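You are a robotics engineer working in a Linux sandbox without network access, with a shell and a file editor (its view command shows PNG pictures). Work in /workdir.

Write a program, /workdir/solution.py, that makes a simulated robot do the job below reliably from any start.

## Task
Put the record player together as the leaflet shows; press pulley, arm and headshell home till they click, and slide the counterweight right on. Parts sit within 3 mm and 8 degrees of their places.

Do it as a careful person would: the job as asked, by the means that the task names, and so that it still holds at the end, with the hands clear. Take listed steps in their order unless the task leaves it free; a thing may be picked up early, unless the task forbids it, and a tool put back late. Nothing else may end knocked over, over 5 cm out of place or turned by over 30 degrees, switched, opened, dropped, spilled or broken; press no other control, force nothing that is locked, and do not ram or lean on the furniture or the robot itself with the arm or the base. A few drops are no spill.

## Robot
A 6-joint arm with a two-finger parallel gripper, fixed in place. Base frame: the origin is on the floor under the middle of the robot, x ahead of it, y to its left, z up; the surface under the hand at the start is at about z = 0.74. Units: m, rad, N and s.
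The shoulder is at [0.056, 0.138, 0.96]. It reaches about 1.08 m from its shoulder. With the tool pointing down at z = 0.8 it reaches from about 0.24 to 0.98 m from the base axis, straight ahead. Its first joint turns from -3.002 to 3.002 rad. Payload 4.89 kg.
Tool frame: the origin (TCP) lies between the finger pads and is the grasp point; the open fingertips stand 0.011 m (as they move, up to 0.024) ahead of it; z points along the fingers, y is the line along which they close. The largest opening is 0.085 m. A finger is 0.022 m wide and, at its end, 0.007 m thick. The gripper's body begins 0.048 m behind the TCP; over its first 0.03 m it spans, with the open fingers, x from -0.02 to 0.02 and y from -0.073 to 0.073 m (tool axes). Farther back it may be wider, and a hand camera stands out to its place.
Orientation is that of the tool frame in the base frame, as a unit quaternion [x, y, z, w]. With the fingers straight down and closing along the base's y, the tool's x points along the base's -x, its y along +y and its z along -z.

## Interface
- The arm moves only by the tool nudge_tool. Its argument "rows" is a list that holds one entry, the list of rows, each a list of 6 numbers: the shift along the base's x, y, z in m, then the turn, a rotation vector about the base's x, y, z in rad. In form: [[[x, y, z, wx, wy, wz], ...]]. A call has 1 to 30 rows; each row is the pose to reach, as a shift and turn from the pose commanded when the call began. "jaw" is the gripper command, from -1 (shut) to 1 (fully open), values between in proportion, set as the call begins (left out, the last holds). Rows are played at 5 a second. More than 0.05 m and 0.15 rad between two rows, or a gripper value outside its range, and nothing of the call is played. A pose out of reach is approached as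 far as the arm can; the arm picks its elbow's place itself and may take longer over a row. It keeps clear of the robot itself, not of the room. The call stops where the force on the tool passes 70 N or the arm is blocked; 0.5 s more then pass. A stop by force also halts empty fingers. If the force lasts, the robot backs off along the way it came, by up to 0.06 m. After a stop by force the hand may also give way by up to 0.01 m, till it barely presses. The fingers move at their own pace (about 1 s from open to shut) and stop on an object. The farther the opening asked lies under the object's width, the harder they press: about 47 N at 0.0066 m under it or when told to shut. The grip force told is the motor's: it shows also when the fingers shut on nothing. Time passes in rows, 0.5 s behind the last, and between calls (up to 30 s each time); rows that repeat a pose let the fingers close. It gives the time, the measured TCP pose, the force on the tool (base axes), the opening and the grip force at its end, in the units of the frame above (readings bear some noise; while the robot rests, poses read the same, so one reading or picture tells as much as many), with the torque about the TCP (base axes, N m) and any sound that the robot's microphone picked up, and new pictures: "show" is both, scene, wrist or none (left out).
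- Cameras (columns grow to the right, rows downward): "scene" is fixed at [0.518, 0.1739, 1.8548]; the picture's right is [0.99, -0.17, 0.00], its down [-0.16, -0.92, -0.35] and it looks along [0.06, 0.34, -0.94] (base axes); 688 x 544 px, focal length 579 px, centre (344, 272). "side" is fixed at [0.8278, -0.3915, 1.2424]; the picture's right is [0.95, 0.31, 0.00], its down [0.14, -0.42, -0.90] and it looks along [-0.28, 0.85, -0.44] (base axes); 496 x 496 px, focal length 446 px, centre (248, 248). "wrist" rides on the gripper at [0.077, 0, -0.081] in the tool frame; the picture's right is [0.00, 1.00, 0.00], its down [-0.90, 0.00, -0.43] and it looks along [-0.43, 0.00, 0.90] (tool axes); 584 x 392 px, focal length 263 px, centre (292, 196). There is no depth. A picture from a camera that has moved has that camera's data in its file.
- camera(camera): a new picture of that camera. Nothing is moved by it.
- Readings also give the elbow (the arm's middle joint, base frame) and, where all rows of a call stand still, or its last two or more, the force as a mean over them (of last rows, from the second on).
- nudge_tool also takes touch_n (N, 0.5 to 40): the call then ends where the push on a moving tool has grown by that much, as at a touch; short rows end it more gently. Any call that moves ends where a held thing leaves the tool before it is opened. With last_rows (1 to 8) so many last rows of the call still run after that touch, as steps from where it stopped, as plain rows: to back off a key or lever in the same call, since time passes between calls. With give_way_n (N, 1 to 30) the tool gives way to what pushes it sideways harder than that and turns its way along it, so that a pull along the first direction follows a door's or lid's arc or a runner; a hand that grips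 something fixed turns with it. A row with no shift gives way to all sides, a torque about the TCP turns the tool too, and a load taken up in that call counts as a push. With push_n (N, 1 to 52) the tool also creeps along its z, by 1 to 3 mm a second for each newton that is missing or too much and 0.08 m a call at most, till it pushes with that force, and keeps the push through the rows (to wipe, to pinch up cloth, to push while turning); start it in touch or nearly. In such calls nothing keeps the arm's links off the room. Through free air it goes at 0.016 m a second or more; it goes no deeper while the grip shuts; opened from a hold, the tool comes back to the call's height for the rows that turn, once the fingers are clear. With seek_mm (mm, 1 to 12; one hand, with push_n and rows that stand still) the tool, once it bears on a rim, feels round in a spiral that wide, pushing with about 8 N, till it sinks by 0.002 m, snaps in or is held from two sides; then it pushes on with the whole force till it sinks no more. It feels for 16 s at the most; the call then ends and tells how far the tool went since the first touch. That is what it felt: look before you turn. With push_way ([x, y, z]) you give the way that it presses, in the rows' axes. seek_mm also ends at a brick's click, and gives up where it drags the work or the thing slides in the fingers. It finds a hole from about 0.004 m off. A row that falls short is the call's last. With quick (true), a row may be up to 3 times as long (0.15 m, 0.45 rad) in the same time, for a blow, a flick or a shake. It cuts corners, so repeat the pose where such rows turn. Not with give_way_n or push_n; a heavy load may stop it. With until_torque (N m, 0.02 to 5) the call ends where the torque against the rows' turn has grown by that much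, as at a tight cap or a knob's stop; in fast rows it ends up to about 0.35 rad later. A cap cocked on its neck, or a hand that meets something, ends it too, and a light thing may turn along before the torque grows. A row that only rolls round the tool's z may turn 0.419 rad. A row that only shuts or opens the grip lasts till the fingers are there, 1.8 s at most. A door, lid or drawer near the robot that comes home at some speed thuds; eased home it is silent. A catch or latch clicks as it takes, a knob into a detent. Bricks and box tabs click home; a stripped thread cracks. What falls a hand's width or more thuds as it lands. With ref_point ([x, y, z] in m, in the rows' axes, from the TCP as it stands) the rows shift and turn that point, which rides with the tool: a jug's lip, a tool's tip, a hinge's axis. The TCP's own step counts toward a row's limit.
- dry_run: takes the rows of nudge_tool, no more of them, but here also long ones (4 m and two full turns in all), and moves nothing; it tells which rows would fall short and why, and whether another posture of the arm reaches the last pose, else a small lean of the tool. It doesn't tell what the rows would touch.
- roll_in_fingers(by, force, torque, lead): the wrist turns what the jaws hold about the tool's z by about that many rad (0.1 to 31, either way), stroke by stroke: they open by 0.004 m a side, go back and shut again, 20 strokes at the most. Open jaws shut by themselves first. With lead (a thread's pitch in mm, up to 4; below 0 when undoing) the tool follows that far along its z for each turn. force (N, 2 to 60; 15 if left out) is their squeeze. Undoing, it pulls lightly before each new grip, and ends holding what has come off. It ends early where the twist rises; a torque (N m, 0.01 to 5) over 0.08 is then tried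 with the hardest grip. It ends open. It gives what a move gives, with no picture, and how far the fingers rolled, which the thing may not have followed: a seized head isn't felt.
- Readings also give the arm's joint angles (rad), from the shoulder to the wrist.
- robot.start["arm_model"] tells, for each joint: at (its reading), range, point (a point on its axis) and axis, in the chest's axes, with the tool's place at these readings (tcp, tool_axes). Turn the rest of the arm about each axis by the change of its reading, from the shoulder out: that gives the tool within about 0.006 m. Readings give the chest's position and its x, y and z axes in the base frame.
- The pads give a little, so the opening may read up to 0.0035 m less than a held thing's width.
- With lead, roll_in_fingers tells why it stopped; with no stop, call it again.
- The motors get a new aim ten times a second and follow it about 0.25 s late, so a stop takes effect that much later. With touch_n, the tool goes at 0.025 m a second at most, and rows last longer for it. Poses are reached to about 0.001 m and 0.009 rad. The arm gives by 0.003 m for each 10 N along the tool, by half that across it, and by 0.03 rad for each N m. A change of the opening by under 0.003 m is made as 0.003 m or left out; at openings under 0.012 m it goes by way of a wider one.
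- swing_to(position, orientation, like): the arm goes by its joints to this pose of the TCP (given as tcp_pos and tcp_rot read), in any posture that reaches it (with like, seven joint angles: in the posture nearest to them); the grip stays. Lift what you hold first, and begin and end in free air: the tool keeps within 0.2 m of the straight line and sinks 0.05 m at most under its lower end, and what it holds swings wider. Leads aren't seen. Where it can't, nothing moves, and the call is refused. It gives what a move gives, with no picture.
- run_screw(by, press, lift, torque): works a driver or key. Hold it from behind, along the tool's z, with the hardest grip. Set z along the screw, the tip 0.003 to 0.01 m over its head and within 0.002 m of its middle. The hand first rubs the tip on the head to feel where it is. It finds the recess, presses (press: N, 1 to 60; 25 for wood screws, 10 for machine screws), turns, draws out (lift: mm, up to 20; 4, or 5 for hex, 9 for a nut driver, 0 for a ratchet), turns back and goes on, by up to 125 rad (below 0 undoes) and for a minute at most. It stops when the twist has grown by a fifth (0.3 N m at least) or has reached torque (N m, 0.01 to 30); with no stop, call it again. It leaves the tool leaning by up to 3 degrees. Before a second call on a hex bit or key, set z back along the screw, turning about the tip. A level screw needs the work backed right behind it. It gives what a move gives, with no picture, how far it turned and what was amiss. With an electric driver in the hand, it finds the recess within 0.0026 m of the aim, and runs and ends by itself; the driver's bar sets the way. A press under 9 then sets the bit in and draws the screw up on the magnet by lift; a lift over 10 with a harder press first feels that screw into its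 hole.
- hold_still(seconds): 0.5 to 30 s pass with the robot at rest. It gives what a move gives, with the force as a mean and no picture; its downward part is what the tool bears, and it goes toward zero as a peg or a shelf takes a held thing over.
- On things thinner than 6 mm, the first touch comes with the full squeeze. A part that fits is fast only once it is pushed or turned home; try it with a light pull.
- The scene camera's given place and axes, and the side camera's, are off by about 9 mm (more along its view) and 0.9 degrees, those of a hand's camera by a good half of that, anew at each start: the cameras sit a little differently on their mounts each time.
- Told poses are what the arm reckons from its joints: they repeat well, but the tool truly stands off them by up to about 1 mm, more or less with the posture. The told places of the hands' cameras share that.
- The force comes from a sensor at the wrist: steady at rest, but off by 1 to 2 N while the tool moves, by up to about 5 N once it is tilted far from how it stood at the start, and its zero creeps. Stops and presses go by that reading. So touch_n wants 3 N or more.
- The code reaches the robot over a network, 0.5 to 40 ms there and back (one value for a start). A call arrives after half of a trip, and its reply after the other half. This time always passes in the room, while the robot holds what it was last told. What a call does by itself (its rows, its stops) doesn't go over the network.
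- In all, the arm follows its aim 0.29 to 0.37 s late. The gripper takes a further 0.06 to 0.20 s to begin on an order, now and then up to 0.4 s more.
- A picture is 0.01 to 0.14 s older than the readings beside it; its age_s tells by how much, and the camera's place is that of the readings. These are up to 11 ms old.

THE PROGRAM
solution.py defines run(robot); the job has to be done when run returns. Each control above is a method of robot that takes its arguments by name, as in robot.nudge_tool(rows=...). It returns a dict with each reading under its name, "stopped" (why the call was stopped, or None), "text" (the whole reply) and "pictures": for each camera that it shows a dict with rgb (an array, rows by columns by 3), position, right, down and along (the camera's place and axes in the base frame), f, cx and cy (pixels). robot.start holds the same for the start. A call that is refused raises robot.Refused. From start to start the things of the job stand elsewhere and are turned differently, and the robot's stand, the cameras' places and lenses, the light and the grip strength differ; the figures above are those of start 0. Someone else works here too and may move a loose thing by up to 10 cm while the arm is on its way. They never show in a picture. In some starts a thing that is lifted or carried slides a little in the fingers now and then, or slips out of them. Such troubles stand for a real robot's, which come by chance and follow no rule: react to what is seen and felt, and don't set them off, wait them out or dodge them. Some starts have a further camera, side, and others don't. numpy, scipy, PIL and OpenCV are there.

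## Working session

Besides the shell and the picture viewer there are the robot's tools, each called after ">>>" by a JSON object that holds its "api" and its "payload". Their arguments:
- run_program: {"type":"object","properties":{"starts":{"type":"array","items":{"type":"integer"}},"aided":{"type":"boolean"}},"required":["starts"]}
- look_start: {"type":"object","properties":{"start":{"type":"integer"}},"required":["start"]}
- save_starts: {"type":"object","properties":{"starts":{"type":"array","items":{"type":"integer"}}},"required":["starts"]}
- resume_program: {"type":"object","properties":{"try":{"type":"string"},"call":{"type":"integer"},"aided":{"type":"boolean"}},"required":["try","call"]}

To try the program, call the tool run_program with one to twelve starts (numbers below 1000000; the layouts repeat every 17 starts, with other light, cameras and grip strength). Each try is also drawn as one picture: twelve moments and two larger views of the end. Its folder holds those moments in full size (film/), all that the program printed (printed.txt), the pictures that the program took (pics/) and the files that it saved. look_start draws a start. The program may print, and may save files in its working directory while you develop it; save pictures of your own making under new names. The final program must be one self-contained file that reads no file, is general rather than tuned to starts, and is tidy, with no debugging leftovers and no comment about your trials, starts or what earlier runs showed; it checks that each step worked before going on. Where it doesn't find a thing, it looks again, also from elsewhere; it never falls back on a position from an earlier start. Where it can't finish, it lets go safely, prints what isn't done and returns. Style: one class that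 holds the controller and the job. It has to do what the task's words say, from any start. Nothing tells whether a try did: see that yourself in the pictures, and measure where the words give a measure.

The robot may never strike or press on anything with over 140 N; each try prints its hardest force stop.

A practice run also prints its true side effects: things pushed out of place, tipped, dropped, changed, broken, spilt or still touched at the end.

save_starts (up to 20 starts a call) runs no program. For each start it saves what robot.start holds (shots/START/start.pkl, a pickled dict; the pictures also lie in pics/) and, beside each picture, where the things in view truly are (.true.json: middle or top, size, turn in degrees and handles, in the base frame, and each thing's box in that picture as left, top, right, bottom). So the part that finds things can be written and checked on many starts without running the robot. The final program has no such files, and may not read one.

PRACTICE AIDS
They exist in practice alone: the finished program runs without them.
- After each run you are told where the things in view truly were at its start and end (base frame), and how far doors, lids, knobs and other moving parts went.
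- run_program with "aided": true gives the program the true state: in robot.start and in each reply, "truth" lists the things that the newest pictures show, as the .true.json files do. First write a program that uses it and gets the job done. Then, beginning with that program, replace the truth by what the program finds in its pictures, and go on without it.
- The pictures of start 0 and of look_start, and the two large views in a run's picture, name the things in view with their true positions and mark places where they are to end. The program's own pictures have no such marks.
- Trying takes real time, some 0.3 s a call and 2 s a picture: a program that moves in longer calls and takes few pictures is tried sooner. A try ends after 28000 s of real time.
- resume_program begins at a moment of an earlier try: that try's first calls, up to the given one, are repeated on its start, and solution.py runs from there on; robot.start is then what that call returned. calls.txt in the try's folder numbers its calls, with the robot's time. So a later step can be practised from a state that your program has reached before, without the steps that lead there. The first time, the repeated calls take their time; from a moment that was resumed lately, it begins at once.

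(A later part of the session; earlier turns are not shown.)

```bash
cd /workdir; cat src/60_job.py
```

```text
    # ------------------------------------------------------------------ handling

    def pick(self, name, plan):
        """Takes the part by the planned grip, after a last look, and lifts it clear."""
        self.set_jaws(plan.opening)
        grasp = plan.take @ plan.grip
        self.shunned.append(grasp)
        views = self.look_as_held(grasp, apply(grasp, self.fingertip(plan.width) * Z), (0.03, -0.03))
        pose = self.refine(name, plan.take, views, [0.002, 0.002, 0.0005, 0.002, 0.002, 0.03])
        if self.likeness(name, pose, views)[0] < 0.6 * SURE[name] or norm(twist_between(plan.take, pose)[:3]) > 4 * MM:
            raise Setback(f"the {name} is not where it was")
        self.poses[name], plan.take, grasp = pose, pose, pose @ plan.grip
        above = self.in_free_air(grasp @ shift(0, 0, -0.035), 0.004)
        self.travel(above)
        if self.creep(grasp, 7, 3 * MM) > 2.5 * MM:
            self.move(above)
            raise Setback(f"the fingers met something on their way to the {name}")
        self.bite_deeper(name, plan)
        grip = inv(pose) @ self.tool
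        self.set_jaws(0, rows=2)
        if not -4 * MM < self.width - plan.width < 2.5 * MM:
            self.jostled |= name == "mat"
            self.set_jaws(plan.opening)
            self.move(above)
            raise Setback(f"the fingers did not close on the {name} as they should")
        self.shunned.pop()
        self.clicked.discard(name)
        self.held, self.held_width, self.grip = name, self.width, grip @ shift(0, (inv(grip) @ plan.grip)[1, 3], 0)
        self.presses[name] = 0
        if self.is_engaged(name):
            self.draw_out(name)
        self.move(self.within_reach(shift(0.025 * Z) @ self.tool))

    def draw_out(self, name):
        """Draws the held part straight out of its seat."""
        along = self.misfit(name, self.tool @ inv(self.grip))[0]
        self.move(shift(min(0, along - SEATS[name].entry - 8 * MM) * self.way_in(name)) @ self.tool)

    def bite_deeper(self, name, plan):
        """Improves a shallow grip by feeling on with the open fingers, as far as the ground allows."""
        growth = self.fingertip(plan.width) - self.fingertip(plan.opening)
        points = self.hand_points(plan.width + 4 * MM)
        for extra in (3 * MM, 1.5 * MM):
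            grip = plan.grip @ shift(0, 0, extra)
            if (plan.bite + extra < 8 * MM and self.clearance((plan.leave @ grip)[None], points, (name,))[0] > -MM
                    and self.distance(name, np.eye(4), apply(grip, points)).min() > 0.5 * MM):
                touched = self.creep(plan.take @ grip @ shift(0, 0, growth), 4, 0.6 * MM) > 0.4 * MM
                self.move(self.tool @ shift(0, 0, -growth - 0.3 * MM * touched))
                return

    def see_in_hand(self, views):
        """Measures how the held part sits in the fingers, where it may have slid, swung or, if it is a rod, rolled."""
        name, fronts = self.held, self.hand(self.width)[:-2]
        for box in fronts:
            box.low[0] = box.high[0] if box.high[2] > -0.03 else box.low[0]
        views = [SimpleNamespace(**vars(view)) for view in views]
        for view in views:
            view.free, view.told = self.uncovered(view, fronts, 3), inv(view.tool) @ view.told
        pads, middle = shift(0, 0, self.fingertip(self.width) - 4 * MM), shift(self.models[name].middle)
        roll = 0.05 if self.held_width < THIN else 0.003
        doubt = [0.0006, 0.0004, 0.0003, roll, 0.01, 0.004]
        first = pose = self.refine(name, inv(self.grip), views, doubt, (3, 2, 1.5, 1.5), pads)
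        likeness = self.likeness(name, pose, views)[0]
        shifts, ranked = np.mgrid[-9:10, 0:1, -6:16].reshape(3, -1).T * MM, []
        for swing in np.arange(-36, 37, 4) * DEG:
            swung = pads @ turn(swing * Y) @ inv(pads) @ pose
            scores = self.likeness(name, swung, views, shifts) - 4 * norm(shifts, axis=1) - 0.1 * abs(swing)
            ranked.append((scores.max(), shift(shifts[scores.argmax()]) @ swung))
        for guess in leading(ranked, 3):
            guess = self.refine(name, guess, views, [0.001, 0.0004, 0.001, roll, 0.04, 0.004], (2.5, 2, 1.5, 1.5), pads)
            change = twist_between(first @ middle, guess @ middle)
            merit = self.likeness(name, guess, views)[0] - 0.06 - 15 * norm(change[:3]) - 0.2 * abs(change[4])
            if merit > likeness:
                pose, likeness = guess, merit
        self.grip = inv(pose)
        return likeness

    def see_base(self, name, poses, views):
        """Measures anew what the part sits on, with the part in the way at these poses; returns whether it is there."""
        base = SEATS[name].on
        doubt = np.array([0.3, 0.3, 0.15, 0.2, 0.2, 4] if base == "plinth" else [0.6, 0.6, 0.6, 5, 1, 10]) * MM
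        for pose, view in zip(poses, views):
            view.free &= ~self.silhouette(name, pose, view)
        seat_frame = self.poses[base] @ shift(SEATS[name].pose[:3, 3])
        pose = self.refine(base, self.poses[base], views, doubt, (4, 3, 2, 1.5, 1.5), seat_frame)
        if self.agreement(base, pose, views) < 0.28:
            self.doubted.add(base)
            return False
        seen = self.poses[name]
        self.place_base(base, pose)
        self.poses[name] = seen
        return True

    def silhouette(self, name, pose, view):
        """The pixels that the part covers, with a small margin."""
        height, width = view.free.shape
        pixels = np.mgrid[1:height:3, 1:width:3][::-1].transpose(1, 2, 0)
        eye = apply(inv(pose), self.camera_pose(view)[:3, 3])
        which = self.cast(name, eye, self.rays(view, pixels).reshape(-1, 3) @ pose[:3, :3])[1]
        met = cv2.dilate(np.uint8(which >= 0).reshape(pixels.shape[:2]), np.ones((3, 3)))
        return cv2.resize(met, (width, height), interpolation=cv2.INTER_NEAREST) > 0

    def place_base(self, name, pose):
        """Notes a thing's new pose, and that of the parts that ride on it."""
        change = pose @ inv(self.poses.get(name, pose))
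        for other in self.done:
            if name in ("plinth", SEATS[other].on) and other in self.poses:
                self.poses[other] = change @ self.poses[other]
        self.poses[name] = pose

    def let_go(self, opening):
        """Opens the fingers and draws them back."""
        self.poses[self.held], self.held = self.tool @ inv(self.grip), None
        self.set_jaws(opening)
        self.move(self.within_reach(self.tool @ shift(0, 0, -0.045)))

    def put_down(self, pose, opening):
        """Lowers the held part until it rests at about this pose, and leaves it."""
        self.travel(self.in_free_air(shift(0.018 * Z) @ pose @ self.grip, 0.008))
        self.see_in_hand([self.picture()])
        self.creep(shift(-5 * MM * Z) @ pose @ self.grip, 4, 1.5 * MM)
        self.let_go(opening)

    def put_in(self, name, plan):
        """Brings the held part to its seat, feels it in and lets go."""
        spec = SEATS[name]
        relative = inv(self.poses[spec.on]) @ shift(spec.short * self.way_in(name)) @ plan.leave
        self.brought.add(name)
        for _ in range(3):
            end = self.poses[spec.on] @ relative @ self.grip
            mouth = self.seat_pose(name)[:3, 3] - spec.mouth * self.way_in(name)
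            views = self.look_as_held(end, mouth, (0.045, -0.045, 0))
            self.see_in_hand(views)
            if not self.see_base(name, [view.tool @ inv(self.grip) for view in views], views):
                break
            way, end = self.way_in(name), self.poses[spec.on] @ relative @ self.grip
            nearly = (shift(-(spec.short + 2 * MM) * way) @ end)[None]
            room = self.clearance(nearly, self.hand_points(plan.width), (name,))
            if room < -MM or not self.effort(nearly, self.width) < np.inf:
                raise Setback(f"the {name} has slid too far in the fingers")
            self.travel(shift(-(spec.entry + 5 * MM) * way) @ end)
            self.fitting = name
            if (self.peck_in if self.held_width < THIN else self.feel_in)(spec, end, way):
                self.let_go(plan.release)
                return
            self.draw_out(name)
        self.doubted.add(spec.on)
        self.shunned.append(end)
        raise Setback(f"the {name} does not go in")

    def feel_in(self, spec, end, way):
        """Slides the held part in toward the tool pose end; returns whether it got far enough."""
        def gap():
            return ((end - self.tool) @ inv(self.grip))[:3, 3] * (self.held not in self.clicked)

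        self.creep(shift(4 * MM * way) @ end, 6, 1.5 * MM)
        if gap() @ way > spec.entry + 4.5 * MM:
            return False
        if gap() @ way > max(spec.entry - 3 * MM, spec.short):
            self.push(way, 7, 4)
        if gap() @ way > max(spec.entry - 3 * MM, spec.short):
            self.push(way, 10, 3, seek_mm=3)
        elif gap() @ way > spec.short + 1.2 * MM:
            self.push(way, 12, 15)
        for tilt in (3.5 * DEG, -7 * DEG, 3.5 * DEG):
            if spec.short + 1.8 * MM < gap() @ way < spec.entry - 2.5 * MM:
                self.rock(way, tilt)
        if spec.clicks and spec.on == "arm":
            for force in (9, 13, 17, 21):
                if self.held not in self.clicked and -2 * MM < gap() @ way < 4 * MM:
                    self.push(way, force)
        self.ease_off(way)
        return gap() @ way < max(spec.short + 2.5 * MM, 0.4 * spec.entry) and norm(np.cross(gap(), way)) < 4.5 * MM

    def rock(self, way, tilt):
        """Tilts the held part about the mouth of its seat while pushing, to free it where it binds."""
        mouth = self.seat_pose(self.held)[:3, 3] - SEATS[self.held].mouth * way
        rows = [np.r_[0, 0, 0, share * tilt * self.tool[:3, 1]] for share in np.minimum(1, np.arange(1, 13) / 8)]
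        self.nudge(rows, push_n=8, push_way=way.tolist(), ref_point=(mouth - self.tool[:3, 3]).tolist())

    def peck_in(self, spec, end, way):
        """Like feel_in, for a weak grip: it tries places in widening rings, with light touches and no rubbing."""
        rim, aim, ahead = spec.entry + 3 * MM, end, heading(end[:3, :3] @ GAZE)
        for radius, count in ((0, 1), (1.2 * MM, 6), (2.4 * MM, 12)):
            for angle in sorted(np.arange(count) * 2 * np.pi / count, key=lambda angle: abs(np.sin(angle))):
                last, aim = aim, shift(radius * bearing(ahead + angle)) @ end
                self.move(*(shift(-(rim + 2 * MM) * way) @ tool for tool in (last, aim)))
                rim = spec.entry - 5 * MM + self.creep(shift(-(spec.entry - 5 * MM) * way) @ aim, 3.5, 0.4 * MM)
                if rim < spec.entry - 3.5 * MM:
                    self.creep(shift(-spec.short * way) @ aim, 3.5, 0.5 * MM)
                    return True
        return False

    def fingertips_on(self, name, spots, slide=np.zeros(3)):
        """The roomiest tool pose with the shut fingertips on one of the spots, from which they can slide so far."""
        tips, points = DOWN @ shift(0, 0, -self.fingertip(0)), self.hand_points(0)
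        tools = np.array([shift(spot) @ turn(yaw * DEG * Z) @ turn(-slant * DEG * Y) @ tips
                          for spot in spots for yaw in range(0, 360, 15) for slant in (0, 10, 20)])
        room = np.min([self.clearance(shift(share * slide) @ tools, points, (name,)) for share in (0, 0.5, 1)], 0)
        costs = np.where(room > 0, self.effort(tools, 0) - 20 * room, np.inf)
        return tools[costs.argmin()] if costs.min() < np.inf else None

    def press(self, name):
        """Presses the part down with the shut fingertips until it clicks."""
        tool = self.fingertips_on(name, [apply(self.poses[name], self.models[name].skin[:, 2].max() * Z)])
        self.presses[name] += 1
        if tool is None:
            raise Setback(f"there is no room to press the {name}")
        self.set_jaws(0)
        self.travel(shift(0.012 * Z) @ tool)
        self.fitting = name
        self.creep(shift(-8 * MM * Z) @ tool, 5)
        for force in (15, 28, 40, 52):
            if name not in self.clicked:
                self.push(-Z, force)
        self.ease_off(-Z)
        self.move(shift(0.03 * Z) @ tool)

    def drag(self, name):
        """Draws a part that cannot be gripped where it lies toward more room, with the shut fingertips on its top."""
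        pose, skin = self.poses[name], self.skin(name, self.poses[name])
        top, options = skin[skin[:, 2] > skin[:, 2].max() - MM].mean(0), []
        skin += (self.sunk(name) + MM) * Z
        for yaw, length in itertools.product(range(0, 360, 30), (0.015, 0.03)):
            slide = length * bearing(yaw * DEG)
            if min(self.room(skin + share * slide, (name,)).min() for share in (0.3, 0.6, 1)) > -0.5 * MM:
                there = self.rested(name, shift(slide) @ pose)
                gain = np.isfinite(self.stances(name, there).least).mean() - 3 * abs(there[2, 3] - pose[2, 3])
                gain -= 0.3 * (norm(top + slide - self.shoulder) - 0.6) ** 2
                options.append((gain + 0.05 * self.chance.random(), slide))
        spots = [top + [x, y, 0] for x in (0, -5 * MM, 5 * MM) for y in (0, -5 * MM, 5 * MM)]
        for slide in leading(options):
            tool = self.fingertips_on(name, spots, slide)
            if tool is not None:
                self.set_jaws(0)
                self.travel(shift(0.012 * Z) @ tool)
                self.creep(shift(-5 * MM * Z) @ tool, 3.5, MM)
                rows = [np.r_[share * slide, 0, 0, 0] for share in np.linspace(0, 1, 12)]
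                self.nudge(rows, push_n=4, push_way=(-Z).tolist())
                self.move(shift(0.03 * Z) @ self.tool)
                self.poses[name] = shift(0.7 * slide) @ pose
                self.jostled |= name == "mat"
                return
        raise Impasse(f"there is no way to grip the {name}")

    def square_up(self):
        """Turns the laden platter and its mat together, by a spoke, until they are square to the plinth."""
        pose, width = self.poses["mat"], 2 * WINDOW[2]
        yaw = min((twist_between(pose, alike)[5] for alike in self.alikes("mat", self.seat_pose("mat"))), key=abs)
        tips, points = DOWN @ shift(0, 0, -self.fingertip(width)), self.hand_points(width + 0.01)
        grips = [turn(spoke * DEG * Z) @ shift(0.041, 0, -0.007) @ turn(flip * DEG * Z) @ turn(slant * DEG * Y) @ tips
                 for spoke, flip, slant in itertools.product(range(0, 360, 90), (0, 180), (0, -10, 10))]
        arcs = [np.array([pose @ turn(share * yaw * Z) @ grip for share in np.linspace(0, 1, 8)]) for grip in grips]
        costs = [self.effort(arc, width).max() + 9 * (self.clearance(arc, points, SPOKED).min() < MM) for arc in arcs]
        arc = arcs[np.argmin(costs)]
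        self.set_jaws(width + 0.01)
        self.travel(shift(0.03 * Z) @ arc[0])
        if self.creep(arc[0], 6) < 2.5 * MM:
            self.set_jaws(width - 3 * MM, rows=2)
            self.follow([*arc, arc[-1]], 3 * MM)
            self.set_jaws(width + 0.01)
            self.poses["mat"] = pose @ turn(yaw * Z)
        self.move(shift(0.04 * Z) @ self.tool)

    def misfit(self, name, pose):
        """How far the pose is from the part's seat: along the way in, across it, and in angle."""
        goal, way = self.seat_pose(name), self.way_in(name)
        offset = goal[:3, 3] - pose[:3, 3]
        if name in ROUND:
            angle = angle_between(pose[:3, 2], goal[:3, 2])
            angle = min(angle, np.pi - angle) if name == "counterweight" else angle
        else:
            angle = min(norm(twist_between(pose, alike)[3:]) for alike in self.alikes(name, goal))
        return offset @ way, norm(np.cross(offset, way)), angle

    def is_home(self, name):
        """Whether the part is right in its seat; one that clicks must have been heard to, or been pressed twice."""
        along, across, angle = self.misfit(name, self.poses[name])
        if name in self.clicked:
            return np.hypot(along, across) < 3.5 * MM and angle < 6 * DEG
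        fast = self.presses[name] > 1 or not SEATS[name].clicks
        return fast and -2.5 * MM < along < 1.8 * MM and across < 2.2 * MM and angle < 5 * DEG

    def is_engaged(self, name):
        """Whether the part is at least partly in its seat."""
        along, across, angle = self.misfit(name, self.poses[name])
        in_line = angle < 20 * DEG or SEATS[name].on == "plinth"
        return in_line and -4 * MM < along < SEATS[name].entry + 2 * MM and across < 6 * MM

    def is_mat_aside(self):
        """Whether the mat lies clear of the platter."""
        return self.distance("platter", self.poses["platter"], self.skin("mat", self.poses["mat"])).min() > 0.01

    def is_ready_to_press(self, name):
        """Whether the part stands on its shaft or in its hole, and the arm's tube in line with the fork."""
        spec, (along, across, angle) = SEATS[name], self.misfit(name, self.poses[name])
        in_line = name != "arm" or abs(apply(inv(self.seat_pose(name)) @ self.poses[name], -0.1 * Y)[0]) < 2 * MM
        return (spec.clicks and spec.on == "plinth" and self.presses[name] < 2 and in_line
                and -2.5 * MM < along < spec.entry - 2 * MM and across < 2.2 * MM and angle < 6 * DEG)

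    # ------------------------------------------------------------------ the job

    def clear_doubts(self):
        """Looks again for whatever may have been moved; a part that has left its seat is to be done again."""
        for name in [name for name in SOLIDS if name in self.doubted]:
            try:
                self.find(name)
                if name in self.done and not self.is_home(name):
                    self.done.remove(name)
            except Impasse as impasse:
                print(f"Going on, though {impasse}.")
            finally:
                self.doubted.discard(name)

    def next_part(self):
        """The first part in the leaflet's order that is not home."""
        return next((name for name in SEATS if name not in self.done), None)

    def advance(self, name):
        """Looks at the part and does the next thing that it needs."""
        self.find(name)
        if self.jostled and self.is_mat_aside():
            # A mat that was pushed about may have turned the platter, which only now is in full view.
            self.jostled = False
            self.doubted.add("platter")
        self.clear_doubts()
        if name != self.next_part():
            return
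        if self.is_home(name):
            self.done.append(name)
            self.shunned = []
        elif self.is_ready_to_press(name):
            self.press(name)
        elif name == "mat" and "weight" in self.done:
            self.square_up()
        else:
            self.carry(name)

    def carry(self, name):
        """Takes the part to its seat or to a stopover; if that fails it is put back."""
        plan, in_seat = self.next_move(name)
        if not plan:
            # The fingertips can feel for what the part lies on, so they may be planned a little into it.
            plan, in_seat = self.next_move(name, self.sunk(name) + 1.5 * MM)
        if not plan:
            return self.drag(name)
        lay_low = self.poses[name][2, 3] < self.table + 0.045
        self.pick(name, plan)
        try:
            if in_seat:
                self.put_in(name, plan)
            else:
                self.put_down(plan.leave, plan.release)
                self.put_downs[name] += 1
        except Setback:
            if self.held and lay_low:
                self.relax()
                self.put_down(plan.take, plan.opening)
            raise

    def relax(self):
        """Gets the hand off whatever it bears on, and a little higher."""
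        if norm(self.force) > 12:
            self.ease_off(-unit(self.force))
        outward = (self.tool[:3, 3] - self.shoulder) * [1, 1, 0]
        cramped = norm(outward) < 0.45 and self.tool[2, 3] > self.table + 0.12
        self.follow([self.within_reach(shift(0.02 * Z + 0.04 * cramped * unit(outward)) @ self.tool)])

    def set_aside(self):
        """Lowers whatever is still held onto a bare place, or failing that right where it is, and lets go."""
        if self.held:
            pose = self.tool @ inv(self.grip)
            try:
                for spot in self.free_spots(self.held)[:1]:
                    there = self.rested(self.held, shift(spot - self.middle(self.held, pose)) @ pose)
                    self.put_down(there, min(self.held_width + 0.016, OPEN))
            except Setback as setback:
                print(f"No bare place was reached: {setback}.")
        if self.held:
            self.creep(shift((self.table - self.tool[2, 3]) * Z) @ self.tool, 4, 4 * MM)
            self.let_go(min(self.held_width + 0.016, OPEN))

    def work(self):
        """Works on the first part that is not home, until all are or one has used up its tries."""
        while True:
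            name, self.fitting = self.next_part(), None
            try:
                if self.doubted:
                    self.clear_doubts()
                elif name and self.tries[name] > 0:
                    self.tries[name] -= 1
                    self.advance(name)
                else:
                    return
            except (Setback, ValueError) as setback:
                # A ValueError comes from a fit that had nothing to go on; new pictures mend that too.
                print(f"Setback: {setback}.")
                if name and isinstance(setback, Impasse):
                    self.tries[name] -= 5
                self.relax()
                self.set_aside()

    def assemble(self):
        """Does the job, looks it over, and leaves the hand clear."""
        try:
            self.take_stock()
            self.work()
            if not self.next_part():
                self.doubted = {"mat", "weight", "arm", "counterweight"}
                self.work()
        except (Setback, ValueError) as setback:
            print(f"Stopping: {setback}.")
        try:
            self.set_aside()
            self.travel(self.within_reach(shift(0.45, 0.1, 1.1) @ DOWN))
        except Setback as setback:
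            print(f"The hand is not parked: {setback}.")
        missing = [name for name in SEATS if name not in self.done]
        for name in self.done:
            if SEATS[name].clicks and name not in self.clicked:
                print(f"The {name} was pressed right down, but no click was heard.")
        print(f"Not in place: {', '.join(missing)}." if missing else "The record player is assembled.")
```

```bash
cd /workdir; cat src/20_see.py
```

```text
    # ------------------------------------------------------------------ models

    def build_model(self, name):
        """Samples the sharp edges and the surface of a part."""
        edges, skin = [], []
        solids = SOLIDS[name]

        def arc(frame, radius, z, first=0.0, last=2 * np.pi):
            count = int(np.clip((last - first) * radius / MM, 6, 150))
            a = first + (np.arange(count) + 0.5) / count * (last - first)
            points = np.c_[radius * np.cos(a), radius * np.sin(a), np.full(count, z)]
            edges.append(np.c_[apply(frame, points), np.c_[-np.sin(a), np.cos(a), 0 * a] @ frame[:3, :3].T])

        for solid in solids:
            if solid.radius:
                for end in solid.rims:
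                    arc(solid.frame, solid.radius, (solid.low, solid.high)[end][2])
            else:
                edges.append(self.box_edges(solid))
            skin.append(self.surface(solid, np.clip(np.median(solid.high - solid.low) / 12, 3 * MM, 9 * MM)))
        if name in SPOKED:
            inner, outer, half = WINDOW
            top = solids[0].high[2]
            for quarter in range(4):
                frame = turn(quarter * 90 * DEG * Z)
                for radius in (inner, outer):
                    arc(frame, radius, top, np.arcsin(half / radius), np.arccos(half / radius))
                for side in (half, -half):
                    ends = [(np.sqrt(radius ** 2 - half ** 2), side, top) for radius in (inner, outer)]
                    edges.append(self.line(*apply(frame, ends)))
        skin = np.vstack(skin)
        if name in SPOKED:
            skin = skin[self.window_depth(skin) < 0]
        return SimpleNamespace(edges=np.vstack(edges), skin=skin, middle=(skin.min(0) + skin.max(0)) / 2,
                               size=norm(np.ptp(skin, axis=0)),
                               paints=np.array([PAINT[solid.colour] for solid in solids]))

    def middle(self, name, pose):
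        """Where the part's middle is in this pose."""
        return apply(pose, self.models[name].middle)

    def skin(self, name, pose):
        """Points on the part's surface in this pose."""
        return apply(pose, self.models[name].skin)

    @staticmethod
    def line(a, b):
        """Points between a and b, each with the line's direction."""
        count = int(np.clip(norm(b - a) / (1.2 * MM), 2, 70))
        share = (np.arange(count) + 1.0) / (count + 1)
        return np.c_[a + share[:, None] * (b - a), np.tile(unit(b - a), (count, 1))]

    def box_edges(self, box):
        """Points along the twelve edges of a box, each with its edge's direction."""
        pairs = itertools.combinations(corners(box), 2)
        return np.vstack([self.line(*apply(box.frame, ends)) for ends in pairs if np.not_equal(*ends).sum() == 1])

    @staticmethod
    def surface(solid, step):
        """Points spread over a solid's surface."""
        axes = [np.linspace(a, b, int(np.ceil((b - a) / step)) + 1) for a, b in zip(solid.low, solid.high)]
        if not solid.radius:
            grid = np.stack(np.meshgrid(*axes), -1).reshape(-1, 3)
            return apply(solid.frame, grid[((grid == solid.low) | (grid == solid.high)).any(1)])
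        points = []
        for radius in np.arange(solid.radius, 0, -step):
            a = np.linspace(0, 2 * np.pi, 4 * max(2, int(2 * radius / step)), endpoint=False)
            for z in axes[2] if radius == solid.radius else axes[2][[0, -1]]:
                points.append(np.c_[radius * np.cos(a), radius * np.sin(a), np.full(len(a), z)])
        return apply(solid.frame, np.vstack(points))

    @staticmethod
    def window_depth(points):
        """How far points lie within a window of the platter or the mat."""
        inner, outer, half = WINDOW
        radius = np.hypot(points[..., 0], points[..., 1])
        return np.minimum(np.minimum(radius - inner, outer - radius), np.abs(points[..., :2]).min(-1) - half)

    def cast(self, name, eye, rays):
        """Depth at which each ray from eye first meets the part (all in its frame), and the solid met."""
        depth, which = np.full(len(rays), np.inf), np.full(len(rays), -1)
        for index, solid in enumerate(SOLIDS[name]):
            start = (eye - solid.frame[:3, 3]) @ solid.frame[:3, :3]
            way = np.asarray(rays) @ solid.frame[:3, :3] + 1e-12
            low, high = (solid.low + 2e-5 - start) / way, (solid.high - 2e-5 - start) / way
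            enter, leave = np.minimum(low, high).max(1), np.maximum(low, high).min(1)
            if solid.radius:
                a, b = way[:, 0] ** 2 + way[:, 1] ** 2, way[:, :2] @ start[:2]
                square = b * b - a * (start[:2] @ start[:2] - (solid.radius - 6e-5) ** 2)
                root = np.sqrt(np.maximum(square, 0))
                enter, leave = np.maximum(enter, (-b - root) / a), np.minimum(leave, (-b + root) / a)
            hit = (enter < leave) & (enter > 0) & (enter < depth)
            if name in SPOKED:
                hit &= self.window_depth(start + enter[:, None] * way) < 0
            depth[hit], which[hit] = enter[hit], index
        return depth, which

    def riders(self, name, pose):
        """The finished parts that sit on this one, with their poses."""
        poses = {name: pose}
        for other in self.done:
            if SEATS[other].on in poses and other != name:
                poses[other] = poses[SEATS[other].on] @ SEATS[other].pose
        return list(poses.items())[1:]

    def in_sight(self, name, pose, eye, points):
        """Which points are not hidden from the eye by the parts that sit on this one."""
        shown = np.ones(len(points), bool)
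        for other, other_pose in self.riders(name, pose):
            other_eye = apply(inv(other_pose), eye)
            shown &= self.cast(other, other_eye, apply(inv(other_pose), points) - other_eye)[0] > 0.995
        return shown

    def outline(self, name, pose, view, stride=1):
        """The part's visible edge points: in the base frame, in the picture, and their normals there."""
        camera = self.camera_pose(view)
        eye = apply(inv(pose), camera[:3, 3])
        edges = [self.models[name].edges]
        for solid in SOLIDS[name]:
            if solid.radius and solid.high[2] - solid.low[2] > 2.5 * MM:
                seen_from = apply(inv(solid.frame), eye)
                spread = np.arccos(min(1.0, solid.radius / (np.hypot(*seen_from[:2]) + 1e-9)))
                for a in heading(seen_from) + np.array([spread, -spread]) if spread else ():
                    x, y = solid.radius * np.cos(a), solid.radius * np.sin(a)
                    ends = [(x, y, solid.low[2]), (x, y, solid.high[2])]
                    edges.append(self.line(*apply(solid.frame, ends)))
        edges = np.vstack(edges)[::stride]
        points = apply(pose, edges[:, :3])
        shown = self.cast(name, eye, edges[:, :3] - eye)[0] > 0.998
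        shown &= self.in_sight(name, pose, camera[:3, 3], points)
        shown &= (points - camera[:3, 3]) @ camera[:3, 2] > 0.02
        points, tangents = points[shown], edges[shown, 3:] @ pose[:3, :3].T
        pixels = self.project(view, points)
        along = self.project(view, points + 1e-4 * tangents) - pixels + 1e-12
        return points, pixels, unit(along[:, ::-1] * [-1, 1])

    # ------------------------------------------------------------------ pictures

    def camera_pose(self, view):
        """Where the camera really was: its told pose, corrected for its mount and for the arm's slack."""
        return shift(view.slack) @ view.told @ self.mount

    def project(self, view, points):
        """The pixels at which points of the base frame show."""
        local = apply(inv(self.camera_pose(view)), points)
        return local[..., :2] / np.maximum(local[..., 2:], 0.005) * view.focal + view.centre

    def rays(self, view, pixels):
        """The lines of sight through pixels, in the base axes."""
        pixels = np.asarray(pixels, float)
        local = np.concatenate([(pixels - view.centre) / view.focal, np.ones(pixels.shape[:-1] + (1,))], -1)
        return local @ self.camera_pose(view)[:3, :3].T

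    @staticmethod
    def usable(view, pixels):
        """Which pixels lie in the picture and are not covered by the gripper."""
        column, row = np.rint(pixels).astype(int).T
        height, width = view.free.shape
        return view.free[row.clip(0, height - 1), column.clip(0, width - 1)]

    @staticmethod
    def nearest_edges(view, pixels, normals, reach):
        """Offset along each normal to the best edge within reach, and that edge's strength."""
        steps = np.arange(-reach - 1, reach + 1.01, 0.25)
        profile = 0
        for aside in (-1, 0, 1):
            at = (pixels + aside * normals[:, ::-1] * [-1, 1])[:, None] + steps[:, None] * normals[:, None]
            profile = profile + cv2.remap(view.image, at.astype(np.float32), None, cv2.INTER_CUBIC) / 3
        slope, steps = norm(profile[:, 4:] - profile[:, :-4], axis=2), steps[3:-3]
        before, here, after = slope[:, :-2], slope[:, 1:-1], slope[:, 2:]
        merit = np.where((here >= before) & (here > after) & (here > 3),
                         np.sqrt(here) * np.exp(-0.85 * (steps / reach) ** 2), 0)
        best = np.arange(len(pixels)), merit.argmax(1)
        bend = np.minimum(before[best] - 2 * here[best] + after[best], -1e-6)
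        offsets = steps[best[1]] + 0.125 * np.clip((before[best] - after[best]) / bend, -1, 1)
        return offsets, np.where(merit[best] > 0, np.minimum(here[best] / 12, 1), 0)

    def edge_terms(self, name, pose, view, reach):
        """Matched edge points: their pixel offsets, strengths, and how each moves with the part."""
        points, pixels, normals = self.outline(name, pose, view)
        keep = self.usable(view, pixels)
        points, pixels, normals = points[keep], pixels[keep], normals[keep]
        if not len(points):
            return points, np.zeros(0), np.zeros(0), np.zeros((0, 3))
        offsets, strengths = self.nearest_edges(view, pixels, normals, reach)
        camera = self.camera_pose(view)
        depth = (points - camera[:3, 3]) @ camera[:3, 2]
        gain = np.c_[normals * view.focal, -((pixels - view.centre) * normals).sum(1)] / depth[:, None]
        return points, offsets, strengths, gain @ camera[:3, :3].T

    @staticmethod
    def robust_step(jacobian, offsets, strengths, reach, stiffness, strain):
        """One least-squares step that discounts stray edges and is drawn toward a prior."""
        step = np.zeros(jacobian.shape[1])
        for _ in range(6):
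            weights = strengths / (1 + ((offsets - jacobian @ step) / max(0.35, reach / 4)) ** 2)
            step = np.linalg.solve(jacobian.T @ (weights[:, None] * jacobian) + stiffness,
                                   jacobian.T @ (weights * offsets) - stiffness @ strain)
        return step

    def refine(self, name, pose, views, doubt, reaches=(5, 3.5, 2.5, 2, 1.5, 1.5), about=None):
        """Fits the part's edges to the pictures, chiefly near the frame about; doubt bounds its six freedoms."""
        prior = frame = shift(self.middle(name, pose)) if about is None else about
        offset, both = inv(frame) @ pose, np.kron(np.eye(2), frame[:3, :3])
        stiffness = both @ np.diag(1 / np.square(doubt)) @ both.T
        for reach in reaches:
            terms = [self.edge_terms(name, frame @ offset, view, reach) for view in views]
            points, offsets, strengths, gain = (np.concatenate(column) for column in zip(*terms))
            levers = points - frame[:3, 3]
            if about is not None:
                strengths = strengths / (1 + np.square(levers / 0.1).sum(1))
            jacobian, strain = np.c_[gain, np.cross(levers, gain)], twist_between(prior, frame)
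            frame = twisted(frame, self.robust_step(jacobian, offsets, strengths, reach, stiffness, strain))
        return frame @ offset

    def agreement(self, name, pose, views):
        """The share of the part's visible edges that lie right on edges of the pictures."""
        terms = [self.edge_terms(name, pose, view, 1.5) for view in views]
        offsets, strengths = (np.concatenate([term[index] for term in terms]) for index in (1, 2))
        return (((abs(offsets) < 0.7) * strengths).sum() + 10) / (len(offsets) + 15)

    def calibrate(self, plinth, sightings, views):
        """Finds how the camera really sits on the hand, from the plinth's seeming pose in views from all round."""
        count = len(views)
        doubt = np.r_[[0.05] * 3, 0.001, 0.001, 0.2, [0.008] * 3, [0.015] * 3, [0.0002] * 3 * count]
        for reach in (6, 5, 4, 3, 2, 1.5, 1.5, 1.5):
            terms = []
            for index, view in enumerate(views):
                points, offsets, strengths, gain = self.edge_terms("plinth", plinth, view, reach)
                if reach == 6:
                    offsets = (gain * (apply(sightings[index] @ inv(plinth), points) - points)).sum(1)
                    strengths = np.ones(len(points))
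                camera = self.camera_pose(view)
                jacobian = np.zeros((len(points), len(doubt)))
                jacobian[:, :6] = np.c_[gain, np.cross(points - plinth[:3, 3], gain)]
                jacobian[:, 6:9] = -gain @ view.told[:3, :3]
                jacobian[:, 9:12] = -np.cross(points - camera[:3, 3], gain) @ view.told[:3, :3]
                jacobian[:, 12 + 3 * index:15 + 3 * index] = -gain
                terms.append((jacobian, offsets, strengths))
            strain = np.r_[np.zeros(3), np.cross(Z, plinth[:3, 2]), twist_between(np.eye(4), self.mount),
                           np.ravel([view.slack for view in views])]
            step = self.robust_step(*(np.concatenate(column) for column in zip(*terms)), reach,
                                    np.diag(1 / doubt ** 2), strain)
            plinth, self.mount = twisted(plinth, step[:6]), twisted(self.mount, step[6:12])
            for view, slack in zip(views, step[12:].reshape(-1, 3)):
                view.slack = view.slack + slack
        return plinth
```

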